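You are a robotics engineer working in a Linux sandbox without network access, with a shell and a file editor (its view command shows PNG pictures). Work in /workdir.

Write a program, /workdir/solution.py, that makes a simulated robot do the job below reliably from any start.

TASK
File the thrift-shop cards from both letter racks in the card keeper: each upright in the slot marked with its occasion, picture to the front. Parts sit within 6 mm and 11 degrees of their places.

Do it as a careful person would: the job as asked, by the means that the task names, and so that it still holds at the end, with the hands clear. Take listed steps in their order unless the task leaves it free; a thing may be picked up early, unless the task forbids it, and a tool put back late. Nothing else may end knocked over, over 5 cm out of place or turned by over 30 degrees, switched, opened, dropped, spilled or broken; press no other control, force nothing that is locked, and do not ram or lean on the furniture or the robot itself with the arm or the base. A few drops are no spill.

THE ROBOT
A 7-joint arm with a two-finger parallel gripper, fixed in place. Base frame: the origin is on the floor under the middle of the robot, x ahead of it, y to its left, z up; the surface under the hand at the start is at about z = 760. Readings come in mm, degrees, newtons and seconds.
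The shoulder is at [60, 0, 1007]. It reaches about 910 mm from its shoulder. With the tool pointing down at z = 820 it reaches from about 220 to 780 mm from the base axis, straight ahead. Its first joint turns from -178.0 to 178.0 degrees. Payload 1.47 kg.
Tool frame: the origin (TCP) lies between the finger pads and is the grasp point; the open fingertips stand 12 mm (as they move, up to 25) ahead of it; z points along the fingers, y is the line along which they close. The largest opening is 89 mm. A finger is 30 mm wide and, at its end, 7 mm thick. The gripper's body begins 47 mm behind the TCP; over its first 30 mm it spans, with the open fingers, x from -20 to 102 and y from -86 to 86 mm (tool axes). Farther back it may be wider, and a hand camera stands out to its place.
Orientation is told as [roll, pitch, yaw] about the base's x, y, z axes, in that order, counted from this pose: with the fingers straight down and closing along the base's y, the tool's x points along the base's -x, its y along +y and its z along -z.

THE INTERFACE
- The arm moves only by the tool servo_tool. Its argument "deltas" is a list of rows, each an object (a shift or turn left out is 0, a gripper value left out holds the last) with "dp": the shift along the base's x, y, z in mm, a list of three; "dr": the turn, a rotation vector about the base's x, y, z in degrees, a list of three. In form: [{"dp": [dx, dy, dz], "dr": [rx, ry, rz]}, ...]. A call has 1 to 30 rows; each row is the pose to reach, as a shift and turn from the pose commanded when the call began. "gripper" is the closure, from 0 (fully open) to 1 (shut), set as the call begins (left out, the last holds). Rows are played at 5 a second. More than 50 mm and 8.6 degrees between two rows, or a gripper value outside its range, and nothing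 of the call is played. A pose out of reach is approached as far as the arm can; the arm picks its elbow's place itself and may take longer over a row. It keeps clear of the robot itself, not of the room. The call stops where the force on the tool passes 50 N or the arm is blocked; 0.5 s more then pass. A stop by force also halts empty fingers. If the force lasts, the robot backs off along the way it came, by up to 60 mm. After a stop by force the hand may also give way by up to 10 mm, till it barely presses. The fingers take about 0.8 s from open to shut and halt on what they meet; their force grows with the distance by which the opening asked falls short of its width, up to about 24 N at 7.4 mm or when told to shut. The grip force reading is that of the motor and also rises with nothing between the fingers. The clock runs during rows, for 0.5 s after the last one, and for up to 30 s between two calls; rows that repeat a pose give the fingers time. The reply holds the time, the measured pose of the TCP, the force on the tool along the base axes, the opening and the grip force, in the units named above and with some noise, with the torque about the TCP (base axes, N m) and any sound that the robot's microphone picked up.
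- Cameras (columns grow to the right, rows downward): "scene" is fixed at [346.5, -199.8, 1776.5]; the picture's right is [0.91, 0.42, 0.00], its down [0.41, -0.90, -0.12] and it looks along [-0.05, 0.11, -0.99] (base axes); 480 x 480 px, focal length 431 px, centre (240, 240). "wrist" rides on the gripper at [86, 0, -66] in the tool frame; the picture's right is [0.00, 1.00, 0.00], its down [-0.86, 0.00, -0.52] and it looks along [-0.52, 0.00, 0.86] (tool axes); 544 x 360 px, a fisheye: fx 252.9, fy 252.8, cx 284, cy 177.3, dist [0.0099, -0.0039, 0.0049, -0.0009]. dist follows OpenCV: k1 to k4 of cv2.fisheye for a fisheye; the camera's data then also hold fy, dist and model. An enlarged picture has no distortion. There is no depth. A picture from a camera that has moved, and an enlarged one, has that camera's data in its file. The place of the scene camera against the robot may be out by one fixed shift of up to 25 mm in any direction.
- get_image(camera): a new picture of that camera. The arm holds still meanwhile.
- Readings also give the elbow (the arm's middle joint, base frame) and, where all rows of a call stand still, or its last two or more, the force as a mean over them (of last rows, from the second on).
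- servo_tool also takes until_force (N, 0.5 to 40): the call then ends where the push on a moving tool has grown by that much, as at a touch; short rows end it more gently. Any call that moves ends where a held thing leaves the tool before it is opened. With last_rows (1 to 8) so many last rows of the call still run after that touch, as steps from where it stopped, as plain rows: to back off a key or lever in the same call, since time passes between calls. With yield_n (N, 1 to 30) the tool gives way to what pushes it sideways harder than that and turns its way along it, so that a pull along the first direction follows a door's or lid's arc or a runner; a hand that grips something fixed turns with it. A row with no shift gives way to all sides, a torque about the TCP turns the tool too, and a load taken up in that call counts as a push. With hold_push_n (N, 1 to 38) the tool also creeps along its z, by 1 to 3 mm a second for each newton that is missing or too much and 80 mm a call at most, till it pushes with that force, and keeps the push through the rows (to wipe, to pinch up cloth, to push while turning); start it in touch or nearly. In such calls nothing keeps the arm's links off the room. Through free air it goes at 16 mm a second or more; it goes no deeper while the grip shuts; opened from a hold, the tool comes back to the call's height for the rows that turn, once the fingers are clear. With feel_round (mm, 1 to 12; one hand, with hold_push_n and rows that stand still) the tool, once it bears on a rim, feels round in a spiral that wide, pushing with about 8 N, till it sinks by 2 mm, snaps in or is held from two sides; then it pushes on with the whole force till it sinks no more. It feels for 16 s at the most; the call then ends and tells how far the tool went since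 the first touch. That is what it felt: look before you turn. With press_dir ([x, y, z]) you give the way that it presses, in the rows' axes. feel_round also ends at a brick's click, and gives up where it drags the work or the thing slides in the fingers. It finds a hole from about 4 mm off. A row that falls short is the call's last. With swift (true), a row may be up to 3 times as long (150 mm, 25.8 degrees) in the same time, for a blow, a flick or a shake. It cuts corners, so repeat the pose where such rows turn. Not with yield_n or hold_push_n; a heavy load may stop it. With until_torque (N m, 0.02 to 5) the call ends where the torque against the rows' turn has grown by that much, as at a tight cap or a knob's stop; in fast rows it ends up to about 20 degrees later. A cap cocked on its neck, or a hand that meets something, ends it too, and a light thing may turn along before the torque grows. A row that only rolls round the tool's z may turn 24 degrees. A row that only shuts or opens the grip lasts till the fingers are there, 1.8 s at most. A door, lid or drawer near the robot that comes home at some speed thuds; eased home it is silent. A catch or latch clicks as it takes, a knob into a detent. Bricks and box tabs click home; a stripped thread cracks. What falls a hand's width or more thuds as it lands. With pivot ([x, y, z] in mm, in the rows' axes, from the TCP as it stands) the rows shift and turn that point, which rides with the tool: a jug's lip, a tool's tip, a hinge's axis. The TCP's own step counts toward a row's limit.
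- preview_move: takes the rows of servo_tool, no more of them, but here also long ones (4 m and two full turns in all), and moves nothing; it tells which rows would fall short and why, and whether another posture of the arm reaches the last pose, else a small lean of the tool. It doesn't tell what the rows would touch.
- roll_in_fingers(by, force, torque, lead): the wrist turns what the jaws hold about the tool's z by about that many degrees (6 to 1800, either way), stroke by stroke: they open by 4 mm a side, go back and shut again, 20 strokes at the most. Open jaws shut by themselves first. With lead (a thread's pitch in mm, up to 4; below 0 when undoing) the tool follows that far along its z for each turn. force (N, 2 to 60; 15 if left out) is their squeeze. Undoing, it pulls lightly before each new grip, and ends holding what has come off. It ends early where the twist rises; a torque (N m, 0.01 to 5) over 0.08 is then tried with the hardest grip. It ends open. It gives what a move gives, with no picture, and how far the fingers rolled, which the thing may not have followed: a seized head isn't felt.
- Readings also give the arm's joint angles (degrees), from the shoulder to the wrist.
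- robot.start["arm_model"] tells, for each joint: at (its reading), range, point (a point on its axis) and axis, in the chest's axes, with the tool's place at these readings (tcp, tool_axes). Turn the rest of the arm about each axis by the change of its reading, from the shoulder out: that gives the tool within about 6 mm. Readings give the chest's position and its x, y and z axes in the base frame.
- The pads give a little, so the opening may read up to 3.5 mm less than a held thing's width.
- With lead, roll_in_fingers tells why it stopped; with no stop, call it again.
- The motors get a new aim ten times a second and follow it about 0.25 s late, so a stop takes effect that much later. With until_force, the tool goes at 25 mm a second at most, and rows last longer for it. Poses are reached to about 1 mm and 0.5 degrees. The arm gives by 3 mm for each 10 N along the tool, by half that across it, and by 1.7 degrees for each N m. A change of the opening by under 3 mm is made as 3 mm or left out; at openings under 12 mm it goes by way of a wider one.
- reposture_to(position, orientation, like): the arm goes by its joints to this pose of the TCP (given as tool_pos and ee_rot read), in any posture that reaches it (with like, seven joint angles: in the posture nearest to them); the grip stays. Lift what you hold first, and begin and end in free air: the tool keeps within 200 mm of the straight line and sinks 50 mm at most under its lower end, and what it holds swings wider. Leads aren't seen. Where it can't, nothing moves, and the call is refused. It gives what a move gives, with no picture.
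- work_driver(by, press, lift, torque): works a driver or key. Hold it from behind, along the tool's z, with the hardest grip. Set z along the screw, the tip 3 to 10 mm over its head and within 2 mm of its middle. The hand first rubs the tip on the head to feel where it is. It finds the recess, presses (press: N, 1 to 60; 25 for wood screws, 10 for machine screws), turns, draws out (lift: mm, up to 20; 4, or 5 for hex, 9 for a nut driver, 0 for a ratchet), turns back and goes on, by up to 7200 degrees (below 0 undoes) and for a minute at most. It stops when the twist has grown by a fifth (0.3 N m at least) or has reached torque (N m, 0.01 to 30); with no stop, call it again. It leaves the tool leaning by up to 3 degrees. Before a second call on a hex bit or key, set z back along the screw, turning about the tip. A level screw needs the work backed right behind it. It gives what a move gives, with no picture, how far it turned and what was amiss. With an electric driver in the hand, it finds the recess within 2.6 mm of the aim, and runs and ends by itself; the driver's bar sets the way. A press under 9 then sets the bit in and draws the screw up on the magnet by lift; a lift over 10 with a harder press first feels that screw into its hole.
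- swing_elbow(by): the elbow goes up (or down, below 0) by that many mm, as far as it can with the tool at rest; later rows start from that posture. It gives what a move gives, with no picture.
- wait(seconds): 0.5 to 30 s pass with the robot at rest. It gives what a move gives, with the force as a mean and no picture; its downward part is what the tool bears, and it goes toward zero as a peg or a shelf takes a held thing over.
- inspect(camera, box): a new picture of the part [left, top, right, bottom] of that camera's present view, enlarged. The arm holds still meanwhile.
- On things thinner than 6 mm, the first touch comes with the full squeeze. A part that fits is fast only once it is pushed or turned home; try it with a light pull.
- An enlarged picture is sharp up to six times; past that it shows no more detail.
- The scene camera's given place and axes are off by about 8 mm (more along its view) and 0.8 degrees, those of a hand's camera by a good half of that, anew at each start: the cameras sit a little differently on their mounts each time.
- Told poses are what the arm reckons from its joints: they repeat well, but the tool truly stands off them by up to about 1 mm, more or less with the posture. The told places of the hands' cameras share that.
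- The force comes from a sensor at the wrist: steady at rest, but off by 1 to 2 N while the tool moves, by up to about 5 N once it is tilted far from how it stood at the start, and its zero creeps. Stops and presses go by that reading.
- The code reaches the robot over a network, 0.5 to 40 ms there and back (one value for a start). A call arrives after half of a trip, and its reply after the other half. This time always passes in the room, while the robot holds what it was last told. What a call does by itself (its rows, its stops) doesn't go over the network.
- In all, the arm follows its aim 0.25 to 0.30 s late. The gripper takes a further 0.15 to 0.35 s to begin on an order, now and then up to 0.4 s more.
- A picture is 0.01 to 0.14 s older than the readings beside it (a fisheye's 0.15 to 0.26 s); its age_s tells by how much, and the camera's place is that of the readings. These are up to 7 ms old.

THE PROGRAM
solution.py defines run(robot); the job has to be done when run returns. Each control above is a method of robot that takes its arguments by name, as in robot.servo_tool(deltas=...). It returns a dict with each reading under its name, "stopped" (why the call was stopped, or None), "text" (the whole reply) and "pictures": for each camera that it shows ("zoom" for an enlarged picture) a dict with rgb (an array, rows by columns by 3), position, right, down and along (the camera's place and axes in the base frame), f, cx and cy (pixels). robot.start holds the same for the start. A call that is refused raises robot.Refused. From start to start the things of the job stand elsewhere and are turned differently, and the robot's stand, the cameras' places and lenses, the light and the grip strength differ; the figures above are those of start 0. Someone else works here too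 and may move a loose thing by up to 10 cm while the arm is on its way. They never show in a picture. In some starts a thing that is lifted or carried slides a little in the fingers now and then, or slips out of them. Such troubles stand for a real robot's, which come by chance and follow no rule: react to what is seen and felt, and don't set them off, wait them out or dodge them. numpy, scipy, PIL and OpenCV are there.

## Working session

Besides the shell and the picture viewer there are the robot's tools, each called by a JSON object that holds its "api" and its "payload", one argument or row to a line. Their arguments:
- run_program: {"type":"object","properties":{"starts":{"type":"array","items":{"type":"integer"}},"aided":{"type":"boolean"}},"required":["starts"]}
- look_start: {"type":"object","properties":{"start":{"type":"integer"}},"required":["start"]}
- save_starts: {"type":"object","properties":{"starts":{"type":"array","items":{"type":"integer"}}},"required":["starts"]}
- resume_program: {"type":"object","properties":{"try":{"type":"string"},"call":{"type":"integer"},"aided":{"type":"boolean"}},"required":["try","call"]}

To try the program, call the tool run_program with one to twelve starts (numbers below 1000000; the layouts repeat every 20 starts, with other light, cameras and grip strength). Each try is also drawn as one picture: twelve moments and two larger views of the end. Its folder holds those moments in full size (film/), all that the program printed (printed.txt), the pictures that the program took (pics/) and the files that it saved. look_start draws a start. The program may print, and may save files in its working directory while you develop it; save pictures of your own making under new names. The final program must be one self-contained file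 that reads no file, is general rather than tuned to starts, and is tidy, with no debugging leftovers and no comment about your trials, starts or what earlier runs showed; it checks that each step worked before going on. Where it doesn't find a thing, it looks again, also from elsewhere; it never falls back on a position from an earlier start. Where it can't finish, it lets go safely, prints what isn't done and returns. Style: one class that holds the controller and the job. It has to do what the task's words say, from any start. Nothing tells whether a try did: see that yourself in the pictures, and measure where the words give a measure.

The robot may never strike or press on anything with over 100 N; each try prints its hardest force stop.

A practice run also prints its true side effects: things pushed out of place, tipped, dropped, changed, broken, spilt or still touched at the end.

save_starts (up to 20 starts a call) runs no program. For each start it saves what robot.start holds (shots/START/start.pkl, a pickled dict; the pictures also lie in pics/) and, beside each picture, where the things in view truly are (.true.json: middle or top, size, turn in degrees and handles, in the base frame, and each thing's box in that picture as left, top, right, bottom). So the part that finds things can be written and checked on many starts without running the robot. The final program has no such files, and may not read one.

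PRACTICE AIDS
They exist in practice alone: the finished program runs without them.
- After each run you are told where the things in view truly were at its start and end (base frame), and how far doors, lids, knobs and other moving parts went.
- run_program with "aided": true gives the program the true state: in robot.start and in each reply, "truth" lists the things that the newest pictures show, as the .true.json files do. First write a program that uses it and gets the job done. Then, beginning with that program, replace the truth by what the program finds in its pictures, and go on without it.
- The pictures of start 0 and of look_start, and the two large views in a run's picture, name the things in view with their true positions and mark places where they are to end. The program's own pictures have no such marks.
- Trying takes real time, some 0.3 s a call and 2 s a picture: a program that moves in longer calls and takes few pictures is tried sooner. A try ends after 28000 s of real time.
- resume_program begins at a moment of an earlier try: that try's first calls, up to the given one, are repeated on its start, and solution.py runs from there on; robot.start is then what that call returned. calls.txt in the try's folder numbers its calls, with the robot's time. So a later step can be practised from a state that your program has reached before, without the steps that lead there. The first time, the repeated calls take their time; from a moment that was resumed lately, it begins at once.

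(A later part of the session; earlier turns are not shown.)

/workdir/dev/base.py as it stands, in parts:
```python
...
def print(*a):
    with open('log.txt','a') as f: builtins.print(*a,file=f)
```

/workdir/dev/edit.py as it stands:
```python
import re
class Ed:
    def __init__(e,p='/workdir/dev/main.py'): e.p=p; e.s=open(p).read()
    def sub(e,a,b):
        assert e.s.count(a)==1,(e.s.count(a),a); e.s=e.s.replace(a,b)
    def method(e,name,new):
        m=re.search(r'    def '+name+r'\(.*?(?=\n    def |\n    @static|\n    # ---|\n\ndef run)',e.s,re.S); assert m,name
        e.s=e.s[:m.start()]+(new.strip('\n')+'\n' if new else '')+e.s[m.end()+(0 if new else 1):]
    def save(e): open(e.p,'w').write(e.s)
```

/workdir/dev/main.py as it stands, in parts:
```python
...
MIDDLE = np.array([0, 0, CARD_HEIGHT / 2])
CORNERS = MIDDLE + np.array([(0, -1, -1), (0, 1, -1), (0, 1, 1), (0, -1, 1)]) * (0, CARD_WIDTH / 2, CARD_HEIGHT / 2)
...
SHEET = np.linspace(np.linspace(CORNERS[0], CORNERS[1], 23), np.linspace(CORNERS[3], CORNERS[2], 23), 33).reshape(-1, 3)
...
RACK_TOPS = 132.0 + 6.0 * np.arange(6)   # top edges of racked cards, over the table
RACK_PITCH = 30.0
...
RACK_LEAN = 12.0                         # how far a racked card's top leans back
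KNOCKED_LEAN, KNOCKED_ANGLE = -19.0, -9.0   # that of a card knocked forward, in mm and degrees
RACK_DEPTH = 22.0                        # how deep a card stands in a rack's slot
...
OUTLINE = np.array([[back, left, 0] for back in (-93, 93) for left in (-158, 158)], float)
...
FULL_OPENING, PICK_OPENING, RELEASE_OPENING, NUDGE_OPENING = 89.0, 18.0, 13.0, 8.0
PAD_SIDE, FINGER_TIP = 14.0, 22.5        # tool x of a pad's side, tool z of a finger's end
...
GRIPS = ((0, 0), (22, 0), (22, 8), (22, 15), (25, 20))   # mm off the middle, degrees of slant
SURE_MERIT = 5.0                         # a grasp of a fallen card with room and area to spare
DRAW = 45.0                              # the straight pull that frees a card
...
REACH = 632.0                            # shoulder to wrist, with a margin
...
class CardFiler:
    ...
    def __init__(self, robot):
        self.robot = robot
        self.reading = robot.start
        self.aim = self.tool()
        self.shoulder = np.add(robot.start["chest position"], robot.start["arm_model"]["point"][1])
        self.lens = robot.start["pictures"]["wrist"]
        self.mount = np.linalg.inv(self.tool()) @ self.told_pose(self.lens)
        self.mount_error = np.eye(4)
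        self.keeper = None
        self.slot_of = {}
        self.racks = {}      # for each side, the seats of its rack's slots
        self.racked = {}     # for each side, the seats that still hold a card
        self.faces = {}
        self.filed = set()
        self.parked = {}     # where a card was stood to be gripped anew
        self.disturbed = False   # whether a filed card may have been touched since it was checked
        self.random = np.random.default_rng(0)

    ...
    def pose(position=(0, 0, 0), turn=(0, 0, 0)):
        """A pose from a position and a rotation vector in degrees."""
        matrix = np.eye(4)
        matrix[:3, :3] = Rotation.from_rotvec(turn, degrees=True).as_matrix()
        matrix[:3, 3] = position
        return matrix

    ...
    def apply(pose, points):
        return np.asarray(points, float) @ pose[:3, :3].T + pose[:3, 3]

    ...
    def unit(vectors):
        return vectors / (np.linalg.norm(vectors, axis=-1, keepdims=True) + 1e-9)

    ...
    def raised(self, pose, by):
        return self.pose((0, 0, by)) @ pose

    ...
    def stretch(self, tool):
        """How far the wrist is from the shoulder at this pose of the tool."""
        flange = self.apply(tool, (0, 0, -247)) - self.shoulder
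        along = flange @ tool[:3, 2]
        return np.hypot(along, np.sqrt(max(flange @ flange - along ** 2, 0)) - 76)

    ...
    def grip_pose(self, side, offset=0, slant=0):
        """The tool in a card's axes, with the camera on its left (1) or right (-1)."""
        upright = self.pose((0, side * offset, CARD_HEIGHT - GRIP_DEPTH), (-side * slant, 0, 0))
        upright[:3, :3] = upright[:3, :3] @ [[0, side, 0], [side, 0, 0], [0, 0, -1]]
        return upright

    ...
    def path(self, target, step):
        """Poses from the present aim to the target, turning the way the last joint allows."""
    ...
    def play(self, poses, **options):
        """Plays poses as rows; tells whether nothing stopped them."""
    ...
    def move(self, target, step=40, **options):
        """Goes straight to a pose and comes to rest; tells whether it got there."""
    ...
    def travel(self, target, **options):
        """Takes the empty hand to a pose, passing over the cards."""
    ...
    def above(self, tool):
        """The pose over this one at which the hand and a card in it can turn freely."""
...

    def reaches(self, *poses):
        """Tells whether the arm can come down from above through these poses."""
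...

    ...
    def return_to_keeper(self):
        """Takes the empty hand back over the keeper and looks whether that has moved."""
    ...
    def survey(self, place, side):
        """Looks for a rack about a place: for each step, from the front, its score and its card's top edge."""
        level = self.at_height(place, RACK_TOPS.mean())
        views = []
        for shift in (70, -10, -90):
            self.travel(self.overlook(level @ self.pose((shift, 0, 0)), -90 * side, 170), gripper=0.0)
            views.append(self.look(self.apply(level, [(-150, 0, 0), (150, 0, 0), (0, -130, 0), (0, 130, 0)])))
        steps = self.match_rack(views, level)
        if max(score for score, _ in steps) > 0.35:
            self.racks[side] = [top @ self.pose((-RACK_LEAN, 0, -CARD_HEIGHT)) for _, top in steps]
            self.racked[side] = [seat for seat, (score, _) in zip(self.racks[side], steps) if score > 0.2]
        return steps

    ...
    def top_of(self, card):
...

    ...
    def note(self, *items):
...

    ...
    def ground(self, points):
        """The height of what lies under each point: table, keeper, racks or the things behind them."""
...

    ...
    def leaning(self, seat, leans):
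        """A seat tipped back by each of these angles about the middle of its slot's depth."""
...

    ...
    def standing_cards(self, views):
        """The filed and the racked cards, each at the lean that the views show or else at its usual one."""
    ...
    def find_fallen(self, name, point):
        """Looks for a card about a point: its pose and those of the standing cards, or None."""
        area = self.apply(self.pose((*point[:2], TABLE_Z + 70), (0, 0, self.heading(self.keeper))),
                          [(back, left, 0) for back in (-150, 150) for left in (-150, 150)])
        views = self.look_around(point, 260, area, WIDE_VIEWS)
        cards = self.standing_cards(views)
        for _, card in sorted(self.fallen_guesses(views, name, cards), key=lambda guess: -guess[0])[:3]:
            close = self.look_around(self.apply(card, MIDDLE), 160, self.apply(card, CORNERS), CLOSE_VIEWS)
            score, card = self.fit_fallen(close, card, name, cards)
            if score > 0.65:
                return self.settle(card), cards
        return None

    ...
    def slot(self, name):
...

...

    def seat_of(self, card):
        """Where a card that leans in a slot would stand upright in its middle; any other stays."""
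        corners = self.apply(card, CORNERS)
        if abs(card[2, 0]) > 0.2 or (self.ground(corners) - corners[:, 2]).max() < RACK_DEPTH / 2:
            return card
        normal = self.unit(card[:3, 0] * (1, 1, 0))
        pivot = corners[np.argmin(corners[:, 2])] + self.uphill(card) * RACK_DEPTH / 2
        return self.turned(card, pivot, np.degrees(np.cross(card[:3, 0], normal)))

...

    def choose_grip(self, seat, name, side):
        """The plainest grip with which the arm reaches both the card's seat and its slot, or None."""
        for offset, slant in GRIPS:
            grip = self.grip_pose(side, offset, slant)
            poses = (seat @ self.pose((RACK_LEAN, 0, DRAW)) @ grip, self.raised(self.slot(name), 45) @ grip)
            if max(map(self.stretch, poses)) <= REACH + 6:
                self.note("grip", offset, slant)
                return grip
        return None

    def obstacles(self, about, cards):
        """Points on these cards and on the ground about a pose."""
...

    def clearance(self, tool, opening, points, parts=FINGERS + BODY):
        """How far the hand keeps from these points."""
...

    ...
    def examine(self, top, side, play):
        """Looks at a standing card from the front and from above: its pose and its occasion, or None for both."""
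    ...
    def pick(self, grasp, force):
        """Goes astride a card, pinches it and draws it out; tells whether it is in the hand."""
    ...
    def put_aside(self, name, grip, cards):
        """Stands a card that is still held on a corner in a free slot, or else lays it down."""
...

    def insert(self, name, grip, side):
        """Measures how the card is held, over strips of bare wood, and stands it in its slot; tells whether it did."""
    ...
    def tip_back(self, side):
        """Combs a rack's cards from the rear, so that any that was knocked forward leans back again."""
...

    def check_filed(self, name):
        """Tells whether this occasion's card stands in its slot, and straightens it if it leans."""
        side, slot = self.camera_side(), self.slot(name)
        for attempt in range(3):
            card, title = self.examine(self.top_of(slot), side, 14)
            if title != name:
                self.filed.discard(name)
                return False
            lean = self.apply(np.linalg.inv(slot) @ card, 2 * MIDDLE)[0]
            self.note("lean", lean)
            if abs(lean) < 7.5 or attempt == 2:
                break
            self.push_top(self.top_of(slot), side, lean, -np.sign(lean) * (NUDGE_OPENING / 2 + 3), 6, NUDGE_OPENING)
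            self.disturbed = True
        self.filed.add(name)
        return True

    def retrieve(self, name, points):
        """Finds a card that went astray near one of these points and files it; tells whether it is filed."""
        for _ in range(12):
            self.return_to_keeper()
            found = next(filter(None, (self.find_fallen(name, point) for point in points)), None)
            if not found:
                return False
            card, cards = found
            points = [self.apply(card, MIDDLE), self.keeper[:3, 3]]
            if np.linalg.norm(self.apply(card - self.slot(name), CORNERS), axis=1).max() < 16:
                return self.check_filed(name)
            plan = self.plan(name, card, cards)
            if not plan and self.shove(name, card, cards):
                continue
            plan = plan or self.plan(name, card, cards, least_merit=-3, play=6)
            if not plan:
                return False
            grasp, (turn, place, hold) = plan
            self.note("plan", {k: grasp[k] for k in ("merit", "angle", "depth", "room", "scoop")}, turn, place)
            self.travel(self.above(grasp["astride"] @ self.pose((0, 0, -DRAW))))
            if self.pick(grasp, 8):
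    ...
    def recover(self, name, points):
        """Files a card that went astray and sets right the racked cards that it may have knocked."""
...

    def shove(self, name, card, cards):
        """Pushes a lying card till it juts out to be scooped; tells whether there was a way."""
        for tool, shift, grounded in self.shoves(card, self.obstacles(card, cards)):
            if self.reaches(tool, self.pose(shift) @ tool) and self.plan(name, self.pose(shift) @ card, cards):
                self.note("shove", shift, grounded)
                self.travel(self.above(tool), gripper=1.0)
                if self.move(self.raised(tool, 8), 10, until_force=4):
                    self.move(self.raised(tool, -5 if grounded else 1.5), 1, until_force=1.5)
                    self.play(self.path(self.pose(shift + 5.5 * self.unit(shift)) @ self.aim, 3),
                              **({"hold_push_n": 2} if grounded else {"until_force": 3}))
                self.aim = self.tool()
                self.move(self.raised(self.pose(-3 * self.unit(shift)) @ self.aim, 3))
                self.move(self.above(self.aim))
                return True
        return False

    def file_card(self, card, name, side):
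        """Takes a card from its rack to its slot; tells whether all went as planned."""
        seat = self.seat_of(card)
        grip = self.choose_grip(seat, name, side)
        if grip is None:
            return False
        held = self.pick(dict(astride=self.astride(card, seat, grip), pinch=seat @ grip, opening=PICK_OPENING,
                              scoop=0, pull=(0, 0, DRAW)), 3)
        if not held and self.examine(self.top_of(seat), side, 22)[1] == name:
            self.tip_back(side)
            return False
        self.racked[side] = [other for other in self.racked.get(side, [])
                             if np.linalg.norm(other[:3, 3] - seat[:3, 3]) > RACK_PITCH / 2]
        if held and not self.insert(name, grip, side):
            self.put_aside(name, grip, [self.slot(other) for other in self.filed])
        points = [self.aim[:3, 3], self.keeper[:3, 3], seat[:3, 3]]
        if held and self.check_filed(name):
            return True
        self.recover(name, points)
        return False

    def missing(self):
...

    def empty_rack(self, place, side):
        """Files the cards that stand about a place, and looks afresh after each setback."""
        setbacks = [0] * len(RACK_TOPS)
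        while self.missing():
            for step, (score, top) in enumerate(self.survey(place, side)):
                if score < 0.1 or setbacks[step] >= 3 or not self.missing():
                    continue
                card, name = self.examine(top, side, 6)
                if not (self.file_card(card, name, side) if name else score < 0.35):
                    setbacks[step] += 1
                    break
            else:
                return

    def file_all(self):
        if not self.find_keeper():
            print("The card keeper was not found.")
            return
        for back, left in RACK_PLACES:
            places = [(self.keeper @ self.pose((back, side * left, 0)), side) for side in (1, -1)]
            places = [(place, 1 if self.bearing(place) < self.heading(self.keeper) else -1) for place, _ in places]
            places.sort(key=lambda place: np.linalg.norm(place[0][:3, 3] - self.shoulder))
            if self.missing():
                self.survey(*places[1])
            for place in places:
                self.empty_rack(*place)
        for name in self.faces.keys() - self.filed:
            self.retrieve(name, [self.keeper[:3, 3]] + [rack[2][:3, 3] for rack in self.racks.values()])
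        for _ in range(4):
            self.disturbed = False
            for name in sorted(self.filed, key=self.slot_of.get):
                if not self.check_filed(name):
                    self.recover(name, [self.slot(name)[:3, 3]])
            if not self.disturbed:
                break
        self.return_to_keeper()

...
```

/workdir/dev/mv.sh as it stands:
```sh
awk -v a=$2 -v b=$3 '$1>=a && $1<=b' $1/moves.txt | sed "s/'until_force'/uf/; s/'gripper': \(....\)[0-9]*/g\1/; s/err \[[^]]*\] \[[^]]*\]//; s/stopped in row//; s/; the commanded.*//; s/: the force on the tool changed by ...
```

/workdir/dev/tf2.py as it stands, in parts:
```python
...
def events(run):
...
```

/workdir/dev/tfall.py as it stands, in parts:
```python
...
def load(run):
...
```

```bash
cd /workdir; sed -n '150,$p' runs/010_start32/log.txt | cut -c1-150 | tail -32; tail -16 runs/010_start32/moves.txt | cut -c1-260; grep -n -A8 "def stretch" runs/010_start32/solution.py; python3 - <<'P'
import pickle,numpy as np
for n in (12,2,10,19,16):
    s=pickle.load(open(f'shots/{n}/start.pkl','rb')); print(n,s['chest position'],s['arm_model']['point'][1])
P
```

```text
534.5 6 {} [383.6, 606.2, 899.9] [-0.1, -20.2, 143.1] err [ 0.76 -0.09 -0.01] [-0.05 -0.2  -0.4 ] [0.9, 0.0, 0.2] 17.6 [71.6, 52.2, -31.7, 57.6, 45.7, 79.9, 77.1] 615 None
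536.4 4 {'gripper': 1.0} [383.7, 606.2, 899.9] [-0.1, -20.2, 143.1] err [ 0.84 -0.15 -0.04] [-0.05 -0.2  -0.4 ] [0.9, 0.2, 0.2] 0.8 [71.6, 52.2, -31.7, 57.6, 45.7, 79.9, 77.1] 615 None
539.2 11 {'until_force': 3} [383.2, 606.7, 945.0] [-0.1, -20.2, 143.1] err [ 0.14 -0.25  0.11] [-0.05 -0.2  -0.4 ] [1.1, 0.1, -0.1] 0.8 [69.6, 51.3, -31.3, 51.2, 44.3, 85.5, 80.3] 626 None
540.8 5 {} [378.2, 595.4, 1058.8] [-6.5, -21.2, 145.2] err [ 0.62 -0.07 -0.04] [ 0.08 -0.16 -0.28] [1.1, 0.0, -0.1] 0.8 [69.3, 41.9, -31.1, 49.7, 42.1, 89.3, 82.4] 629 None
543.4 10 {} [552.0, 338.2, 1059.9] [0.1, -20.4, 135.2] err [ 0.58 -0.09  0.04] [-0.21 -0.4  -0.31] [1.1, 0.2, 0.0] 0.8 [48.3, 37.1, -40.1, 57.1, 40.9, 102.5, 62.7] 615 None
544.7 3 {} [551.9, 338.3, 1059.9] [0.1, -20.4, 135.2] err [ 0.45 -0.09  0.08] [-0.21 -0.4  -0.31] [1.1, 0.1, -0.1] 0.8 [48.3, 37.1, -40.1, 57.1, 40.8, 102.5, 62.7] 615 None
545.9 3 {} [552.8, 315.7, 1059.8] [0.1, -20.3, 135.2] err [0.47 0.47 0.18] [-0.2  -0.3  -0.26] [1.4, 0.3, 0.1] 0.8 [48.5, 34.5, -40.8, 61.3, 39.3, 101.6, 60.2] 608 None
550.9 22 {'until_force': 3} [552.9, 316.3, 964.2] [0.1, -20.3, 135.2] err [-0.   -0.03 -0.07] [-0.2  -0.3  -0.26] [0.9, 0.1, 0.1] 0.8 [53.8, 34.6, -41.5, 78.0, 39.7, 87.5, 54.2] 569 None
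553.7 11 {'until_force': 3} [553.5, 316.1, 919.7] [0.1, -20.3, 135.2] err [ 0.53 -0.31 -0.26] [-0.2  -0.3  -0.26] [1.0, 0.1, 0.0] 0.8 [54.1, 36.3, -40.1, 82.7, 40.8, 81.9, 51.8] 555 None
557.7 17 {'until_force': 2.5} [553.3, 316.0, 890.0] [0.1, -20.4, 135.2] err [ 0.53 -0.1  -0.05] [-0.2  -0.4  -0.26] [1.2, 0.1, 0.0] 0.8 [53.9, 37.8, -39.0, 85.1, 41.9, 78.5, 50.2] 548 None
560.6 12 {'until_force': 2} [553.3, 316.0, 880.1] [0.1, -20.4, 135.2] err [ 0.49 -0.1  -0.15] [-0.2  -0.4  -0.26] [1.1, 0.3, 0.0] 0.8 [53.8, 38.4, -38.5, 85.8, 42.3, 77.4, 49.6] 546 None
562.4 6 {} [554.5, 317.1, 880.3] [0.1, -20.3, 135.2] err [0.64 0.47 0.06] [-0.2  -0.3  -0.26] [0.8, -0.1, 0.2] 0.8 [53.6, 38.6, -38.4, 85.2, 42.3, 77.6, 49.8] 548 None
564.2 4 {'gripper': 0.8539325842696629} [555.5, 317.8, 880.4] [0.1, -20.3, 135.2] err [ 0.81 -0.73 -0.1 ] [-0.2  -0.3  -0.26] [1.1, 0.2, 0.1] 12.8 [53.4, 38.8, -38.3, 84.9, 42.3, 77.7, 49.9] 548 None
566.4 8 {} [554.8, 317.7, 925.4] [0.1, -20.3, 135.2] err [ 0.41 -0.16  0.04] [-0.2  -0.3  -0.26] [1.2, 0.3, 0.3] 12.8 [54.1, 36.5, -40.6, 81.4, 41.0, 83.0, 52.2] 559 None
568.0 5 {'gripper': 0.797752808988764} [517.9, 351.3, 985.6] [0.0, -0.2, 135.1] err [ 0.52  0.04 -0.47] [-0.   -0.2  -0.18] [1.0, 0.1, 0.5] 18.1 [74.7, 27.6, -48.3, 86.6, 21.2, 75.2, 69.1] 549 None
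569.7 5 {} [513.9, 375.8, 1073.5] [0.0, -0.2, 135.1] err [0.43 0.57 0.13] [-0.   -0.2  -0.18] [1.1, -0.1, 0.2] 18.1 [70.7, 31.4, -48.9, 66.3, 23.4, 91.7, 72.0] 602 None
127:    def stretch(self, tool):
128-        """How far the wrist is from the shoulder at this pose of the tool."""
129-        flange = self.apply(tool, (0, 0, -247)) - self.shoulder
130-        along = flange @ tool[:3, 2]
131-        return np.hypot(along, np.sqrt(max(flange @ flange - along ** 2, 0)) - 76)
132-
133-    def within_reach(self, tool, pivot):
134-        """The pose, leant toward the robot about the pivot as far as the reach needs."""
135-        x, y, _ = pivot - self.shoulder
12 [0.1, 0.1, 1007.0] [60.0, 0.0, 0.0]
2 [0.1, -0.1, 1007.0] [60.0, 0.0, 0.0]
10 [-0.0, 0.0, 1007.0] [60.0, 0.0, 0.0]
19 [0.1, -0.0, 1007.2] [60.0, 0.0, 0.0]
16 [0.0, 0.1, 1007.0] [60.0, 0.0, 0.0]
```

```bash
cd /workdir; bash dev/mv.sh runs/026_start129 893 906 | cut -c1-200; grep -n "rack \[" runs/026_start129/log.txt | tail -11 | cut -c1-120; python3 - <<'P'
import pickle
s=pickle.load(open('shots/0/start.pkl','rb')); print(s['arm_model']['range'])
P
```

```text
894.0 5 {g0.79} [578.4, -373.8, 957.3] [0.0, -0.2, -119.7]  [-0.4, -0.5, -0.9] 17.9 [124.1, -38.9, -148.0, 68.8, -20.2, 77.6, -85.8] 597 None
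895.6 4 {g0.79} [531.4, -375.6, 998.5] [0.0, -0.2, -119.7]  [-0.2, -0.6, -0.6] 17.9 [116.4, -29.9, -144.6, 76.6, -17.4, 78.8, -88.9] 578 None
897.3 5 {g0.79} [604.2, -389.0, 964.2] [0.0, -0.2, -119.7]  [-0.6, -0.5, -0.8] 17.9 [129.4, -47.9, -148.8, 52.1, -22.9, 84.9, -86.6] 627 None
898.6 3 {} [604.2, -388.4, 982.5] [1.0, -0.1, -119.7]  [-0.4, -0.5, -0.6] 17.9 [129.2, -46.9, -147.9, 51.2, -23.0, 85.9, -86.6] 628 None
903.7 25 {g0.0} [498.1, 416.6, 1068.0] [-4.0, -5.0, 104.4]  [-0.2, -0.4, -0.5] 88.9 [175.6, -50.4, -91.5, 70.9, -52.1, 94.5, 145.4] 631 None
904.5 8 {g0.0} [497.9, 416.5, 1067.5] [-4.0, -5.0, 104.4]  [-0.6, -0.6, -0.7] 88.9 [175.5, -50.4, -91.6, 71.0, -52.0, 94.4, 145.4] 631 None
905.3 8 {g0.0} [496.6, 417.6, 1067.6] [-4.0, -5.0, 104.5]  [-0.4, -0.3, -0.8] 88.9 [175.6, -50.3, -91.6, 71.1, -52.0, 94.4, 145.5] 631 None
80:    rack [0.55 0.61 0.72 0.74 0.68 0.48] [373.18 317.3  892.    28.17]
184:    rack [0.01 0.05 0.71 0.74 0.69 0.51] [373.18 317.3  892.    28.17]
257:    rack [0. 0. 0. 0. 0. 0.] [155.78 436.7  892.   -43.86]
258:    rack [0.08 0.04 0.22 0.07 0.04 0.03] [ 581.19 -213.07  892.     18.14]
261:    rack [0. 0. 0. 0. 0. 0.] [155.78 436.7  892.   -43.86]
262:    rack [0.24 0.11 0.1  0.   0.   0.  ] [469.06 312.96 892.   -23.86]
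263:    rack [0.25 0.14 0.13 0.07 0.03 0.03] [ 552.51 -358.81  892.    -29.86]
279:    rack [0.1  0.05 0.24 0.01 0.01 0.01] [521.44 585.19 892.     6.14]
314:    rack [0.01 0.01 0.01 0.06 0.45 0.  ] [642.97 375.61 892.    -1.86]
315:    rack [0.32 0.13 0.07 0.01 0.   0.  ] [ 712.81 -194.69  892.      0.14]
329:    rack [0.26 0.08 0.06 0.06 0.04 0.03] [591.4  188.37 892.   -43.86]
[[-175.0, 175.0], [-116.0, 118.0], [-175.0, 175.0], [-3.0, 181.0], [-175.0, 175.0], [-95.0, 178.0], [-175.0, 175.0]]
```

```bash
cd /workdir; python3 - <<'P'
import glob,re,numpy as np
for f in sorted(glob.glob('runs/02[4-6]*/moves.txt')):
    J=[]
    for l in open(f):
        m=re.search(r'\[([^\]]*)\] (\d+) (.*)$',l)
        J.append([float(x) for x in m[1].split(',')])
    J=np.array(J); print(f[5:-10],J.min(0).round().astype(int),J.max(0).round().astype(int), 'j3 over time',J[::len(J)//8,2].round().astype(int))
P
```

```text
024_start101 [ -40  -53 -102   48  -39   47 -156] [ 95  49  54 153  18  96 147] j3 over time [-34 -17   6 -24 -23 -13 -31 -30  -3]
024_start104 [-100  -48  -11   68   -8   47 -136] [ 31  22  92 150  50 102 140] j3 over time [55 19 -8 24 10  2  7 10 13]
024_start107 [  18  -26  -19   49  -21   48 -135] [ 80  36  32 138   9  95 139] j3 over time [ 0 -9 20 18 -2  8 28 12 17]
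025_start55 [ -74  -60 -106   92  -30   47 -136] [ 83  13  64 157  24  89 144] j3 over time [ 30  40  32 -25 -38 -47 -47 -34 -45]
025_start62 [  18   -6  -41   44   -7   51 -135] [109  51  14 120  30  95 133] j3 over time [  0   0 -14 -13  -6 -37 -31 -24 -28]
025_start69 [  -3  -54 -103   71  -35   48 -141] [108  35  26 149  30  89 143] j3 over time [  0 -44 -68 -66 -55 -44 -67 -72]
026_start110 [ -14 -101  -94   19 -146   31 -130] [175  63  40 147  82 105 176] j3 over time [  0 -33  -7   0   6 -10   8  -8  14]
026_start111 [  18  -50  -68   61  -33   27 -142] [105  34  33 150  26  94 156] j3 over time [-46 -62  28  30 -14  -2  16  14  22]
026_start112 [   4  -26  -54   47  -11   35 -151] [100  55   5 131  30  96 129] j3 over time [-25 -32 -19  -6 -14 -32 -38  -9 -11]
026_start113 [  27  -26  -37   61  -19   48 -160] [ 92  31  15 138  17  92 130] j3 over time [-37 -34   2 -18 -30   5  -4   8  -3]
026_start114 [ -56  -42  -16   50   -6   47 -149] [ -9  35  43 149  24  93 128] j3 over time [  0  37   5  32   0   2  10 -12  -9]
026_start115 [  -8  -57  -80   90  -32   47 -138] [ 57  20  34 157  22  88 143] j3 over time [  1 -57 -20 -33 -35  -5 -24  -2 -33]
026_start116 [  34   -7  -54   47   -5   53 -122] [122  54   0 119  36  95 123] j3 over time [  0 -22 -12 -22 -49 -39 -47 -38]
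026_start117 [ -17  -25  -20   48  -17   49 -137] [ 69  49  33 132   9  93 127] j3 over time [ 1 15 -8 14  0 22 31 16 24]
026_start118 [  19  -27  -19   51  -21   48 -136] [ 77  41  31 138  11  94 136] j3 over time [  0 -13  20   2  -4  21  19  22  21]
026_start119 [  36  -38  -52   48  -16   53 -137] [122  52  -3 120  34  95 135] j3 over time [-27 -28 -19 -27 -48 -39 -41 -42  -3]
026_start129 [ -13  -81 -149   45  -84   47 -172] [176  52  15 150  54 121 155] j3 over time [  0  -9 -37 -10 -10 -24 -93 -31  -8]
026_start29 [   2  -42  -52   71  -26   47 -133] [ 52  26  23 150   6  88 141] j3 over time [  1 -40  -3 -11   0 -24  -5  -8  -6]
```

```bash
cd /workdir; cat > dev/e24.py <<'E'
import sys; sys.path.insert(0,'dev')
from edit import Ed
e=Ed()
e.sub("""SURE_MERIT = 5.0 ""","""TIPS = (0, -2.5, -5)                     # degrees that a racked card may be tipped forward to gain reach
SURE_MERIT = 5.0 """)
e.sub("KNOCKED_LEAN, KNOCKED_ANGLE = -19.0, -9.0 ","KNOCKED_LEAN, KNOCKED_ANGLE = -19.0, -9.0 ")
e.sub("""        self.parked = {} ""","""        self.strays = {}     # where a fallen card was last seen
        self.parked = {} """)
e.method('choose_grip','''
    def choose_grip(self, card, name, side):
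        """The plainest grasp of a racked card with which the arm reaches both it and its slot, or None."""
        for seat, (offset, slant) in itertools.product(self.leaning(self.seat_of(card), TIPS), GRIPS):
            grip = self.grip_pose(side, offset, slant)
            astride = self.astride(card, seat, grip)
            if max(self.stretch(self.raised(pose, DRAW)) for pose in (astride, self.slot(name) @ grip)) <= REACH + 6:
                self.note("grip", offset, slant, round(seat[2, 0] * 57))
                return dict(grip=grip, scoop=0, opening=PICK_OPENING, astride=astride, pinch=seat @ grip,
                            pull=DRAW * seat[:3, 2])
        return None
''')
e.method('file_card','''
    def file_card(self, card, name, side):
        """Takes a card from its rack to its slot; tells whether all went as planned."""
        grasp, seat = self.choose_grip(card, name, side), self.seat_of(card)
        if grasp is None:
            return False
        held = self.pick(grasp, 3)
        if not held and self.examine(self.top_of(seat), side, 22)[1] == name:
            self.tip_back(side)
            return False
        self.racked[side] = [other for other in self.racked.get(side, [])
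                             if np.linalg.norm(other[:3, 3] - seat[:3, 3]) > RACK_PITCH / 2]
        if held and not self.insert(name, grasp["grip"], side):
            self.put_aside(name, grasp["grip"], [self.slot(other) for other in self.filed])
        points = [self.aim[:3, 3], self.keeper[:3, 3], seat[:3, 3]]
        if held and self.check_filed(name):
            return True
        self.recover(name, points)
        return False
''')
e.sub("""        if max(score for score, _ in steps) > 0.35:
""","""        if sum(score > 0.35 for score, _ in steps) > (side in self.racks):
""")
e.sub("""    def seat_of(self, card):""",'''    def covered(self, name):
        """Tells whether a fallen card is in the way to this occasion's slot."""
        return any((abs(self.apply(np.linalg.inv(self.slot(name)) @ card, SHEET)[:, :2]) < (12, 48)).all(1).any()
                   for other, card in self.strays.items() if other != name)

    def seat_of(self, card):''')
e.sub("""        cards = self.standing_cards(views)
        for _, card in sorted""","""        cards = self.standing_cards(views) + [card for other, card in self.strays.items() if other != name]
        for _, card in sorted""")
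e.sub("""            found = next(filter(None, (self.find_fallen(name, point) for point in points)), None)
            if not found:
                return False
            card, cards = found
""","""            self.strays.pop(name, None)
            found = next(filter(None, (self.find_fallen(name, point) for point in points)), None)
            if not found:
                return False
            card, cards = found
            self.strays[name] = card
""")
e.sub("""        self.filed.add(name)
        return True
""","""        self.filed.add(name)
        self.strays.pop(name, None)
        return True
""")
e.sub("""            plan = self.plan(name, card, cards)
            if not plan and self.shove""","""            if self.covered(name):
                return False
            plan = self.plan(name, card, cards)
            if not plan and self.shove""")
e.method('empty_rack','''
    def unfound(self):
        return [name for name in self.missing() if name not in self.strays]

    def empty_rack(self, place, side):
        """Files the cards that stand about a place, and looks afresh after each setback."""
        setbacks = [0] * len(RACK_TOPS)
        while self.unfound():
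            self.return_to_keeper()
            for step, (score, top) in enumerate(self.survey(place, side)):
                if score < 0.1 or setbacks[step] >= 3 or not self.unfound():
                    continue
                card, name = self.examine(top, side, 6)
                if not (self.covered(name) or self.file_card(card, name, side) if name else score < 0.35):
                    setbacks[step] += 1
                    break
            else:
                return
''')
e.sub("""            if self.missing():
                self.survey(*places[1])""","""            if self.unfound():
                self.survey(*places[1])""")
e.sub("""            self.retrieve(name, [self.keeper[:3, 3]] + [rack[2][:3, 3] for rack in self.racks.values()])
""","""            places = [self.strays.get(name, self.keeper)] + [rack[2] for rack in self.racks.values()]
            self.retrieve(name, [self.apply(place, MIDDLE) for place in places])
""")
e.method('shoves','''
    def shoves(self, card, points, skews):
        """Clear pushes on a lying card's edges: the tool's first pose, the shift and whether the tip has ground."""
        for length, skew, angle, side in itertools.product((20, 35, 55, 80, 110), skews,
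                                                           90 * self.random.permutation(4), (1, -1)):
            frame = card @ self.pose(MIDDLE, (angle, 0, 0))
            size = abs(self.apply(self.pose(turn=(angle, 0, 0)), CORNERS[2] - MIDDLE))
            way = np.array([0, np.sin(np.radians(skew)), np.cos(np.radians(skew))])
            edge = self.apply(frame, -way * size[2] / way[2])
            lane = self.pose(edge, (0, 0, np.degrees(np.arctan2(frame[1, 2], frame[0, 2]))))
            shift = self.unit(frame[:3, :3] @ way * (1, 1, 0)) * length
            track = self.ground(self.apply(lane, [(-9, left, 0) for left in (-13, 0, 13)])
                                + np.linspace(0, shift * (1 + 9 / length), 20)[:, None]).max(1)
            tip = max(track.max(), edge[2] - 6)
            tool = lane @ self.pose((-12, 0, tip - edge[2] + FINGER_TIP))
            tool[:3, :3] = lane[:3, :3] @ self.grip_pose(side)[:3, :3]
            middle = self.apply(frame, way * (length + 12))
            swept = [abs(self.apply(np.linalg.inv(frame), points - (0, 0, 6) - shift * share)) for share in (0.5, 1)]
            grounded = track[0] == tip and abs(card[2, 0]) > 0.999
            if (abs(card[2, 0]) > 0.9 and tip < edge[2] + (2 if grounded else -3)
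                    and middle[2] - self.ground(middle) < 10
                    and not any((near < size + (3, 0, 0)).all(1).any() for near in swept)
                    and all(self.clearance(self.pose(shift * share + (0, 0, 4)) @ tool, 0, points) > 2
                            for share in (0, 0.5, 1))):
                yield tool, shift, grounded

    def choose_shove(self, name, card, cards):
        """A push after which a lying card can be scooped, else one that brings all of it onto the keeper, or None."""
        def jut(pose):
            return (abs(self.apply(np.linalg.inv(self.keeper) @ pose, CORNERS)[:, :2]) - OUTLINE[-1, :2]).max()

        points = self.obstacles(card, cards)
        for skews in ((0,), (25, -25)):
            for tool, shift, grounded in self.shoves(card, points, skews):
                moved = self.pose(shift) @ card
                if self.reaches(tool, self.pose(shift) @ tool) and self.plan(name, moved, cards):
                    return tool, shift, grounded
        return next(((tool, shift, grounded) for tool, shift, grounded in self.shoves(card, points, (0, 25, -25))
                     if jut(self.pose(shift) @ card) < -15 < jut(card) - 3
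                     and self.reaches(tool, self.pose(shift) @ tool)), None)
''')
e.method('shove','''
    def shove(self, name, card, cards):
        """Pushes a lying card on by an edge; tells whether there was a way."""
        choice = self.choose_shove(name, card, cards)
        if not choice:
            return False
        tool, shift, grounded = choice
        self.note("shove", shift, grounded)
        self.travel(self.above(tool), gripper=1.0)
        if self.move(self.raised(tool, 8), 10, until_force=4):
            self.move(self.raised(tool, -5 if grounded else 1.5), 1, until_force=1.5)
            self.play(self.path(self.pose(shift + 5.5 * self.unit(shift)) @ self.aim, 3),
                      **({"hold_push_n": 2} if grounded else {"until_force": 3}))
        self.aim = self.tool()
        self.move(self.raised(self.pose(-3 * self.unit(shift)) @ self.aim, 3))
        self.move(self.above(self.aim))
        return True
''')
e.save()
E
cp dev/main.py dev/main_v4.py; python3 dev/e24.py; bash dev/mk.sh
cat > dev/t51.py <<'E'
import sys; sys.path.insert(0,'dev')
from tf2 import *
run=sys.argv[1]; K=int(sys.argv[2])
for k,(f,st,wide,close,t) in enumerate(events(run)):
    if k!=K: continue
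    card,cards=st['result']; name=st['name']; inv=np.linalg.inv(f.keeper)
    for _ in range(4):
        t0=time.time(); print(f.apply(inv@card,CORNERS)[:,:2].ravel())
        p=f.plan(name,card,cards)
        if p: print('plan',p[0]['angle'],p[0]['scoop'],p[0]['merit'],p[1][0]); break
        c=f.choose_shove(name,card,cards); print(c and (inv[:3,:3]@c[1],c[2]),time.time()-t0)
        if not c: break
        card=f.pose(c[1])@card
    break
E
python3 dev/t51.py runs/026_start110 0
```

```text
[-15.45 -54.5  -24.5   34.04 101.84  46.97 110.89 -41.57]
(array([ 41.01, -68.69,   0.  ]), np.True_) 229.3167130947113
[  25.57 -123.19   16.51  -34.65  142.85  -21.72  151.91 -110.26]
plan -105 45 5.246669862321558 60
```

```bash
cd /workdir && wc -l dev/main.py && ls dev runs | head -150
```

```text
1318 dev/main.py
dev:
aided.py
base.py
bias.py
built.py
cal.py
drop.py
e19.py
e20.py
e21.py
e22.py
e23.py
e24.py
edit.py
exp1.py
faces.py
faces0.pkl
faces0.py
faces1.py
faces2.py
final.py
geo.py
knock.py
labels.pkl
labels.py
leans.py
main.py
main_v1.py
main_v2.py
main_v3.py
main_v4.py
mk.sh
mktables.py
mont.py
mv.sh
off.py
plan.py
rec.sh
sf.py
show.py
stray.py
stray2.py
strays.pkl
sum.py
t47.py
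t48.py
t49.py
t50.py
t51.py
t52.py
tables.py
tcal.py
tf2.py
tfall.py
tguess.py
thold.py
thold2.py
tp.py
tq.py
tr.py
track.py
vex.py
watch.py
wrap.py

runs:
002_start1
003_start0
004_start0
005_start1
005_start2
005_start3
005_start4
005_start5
005_start6
005_start7
005_start8
006_start0
007_start0
008_start0
008_start14
008_start2
009_start10
009_start16
009_start2
009_start3
009_start6
009_start8
010_start21
010_start24
010_start25
010_start27
010_start29
010_start31
010_start32
010_start33
010_start35
010_start37
010_start38
010_start39
011_start40
011_start41
011_start42
011_start43
011_start44
011_start45
011_start46
011_start47
011_start48
011_start49
011_start50
011_start51
012_start0
013_start0
014_start41
014_start42
014_start43
014_start44
014_start45
014_start49
015_start41
015_start43
015_start44
015_start46
015_start47
015_start50
016_start41
017_start41
018_start41
018_start47
018_start50
018_start52
018_start53
018_start54
019_start41
019_start47
019_start50
019_start52
019_start54
020_start47
021_start24
021_start29
021_start3
021_start35
021_start43
021_start54
021_start6
021_start8
022_start55
022_start62
```

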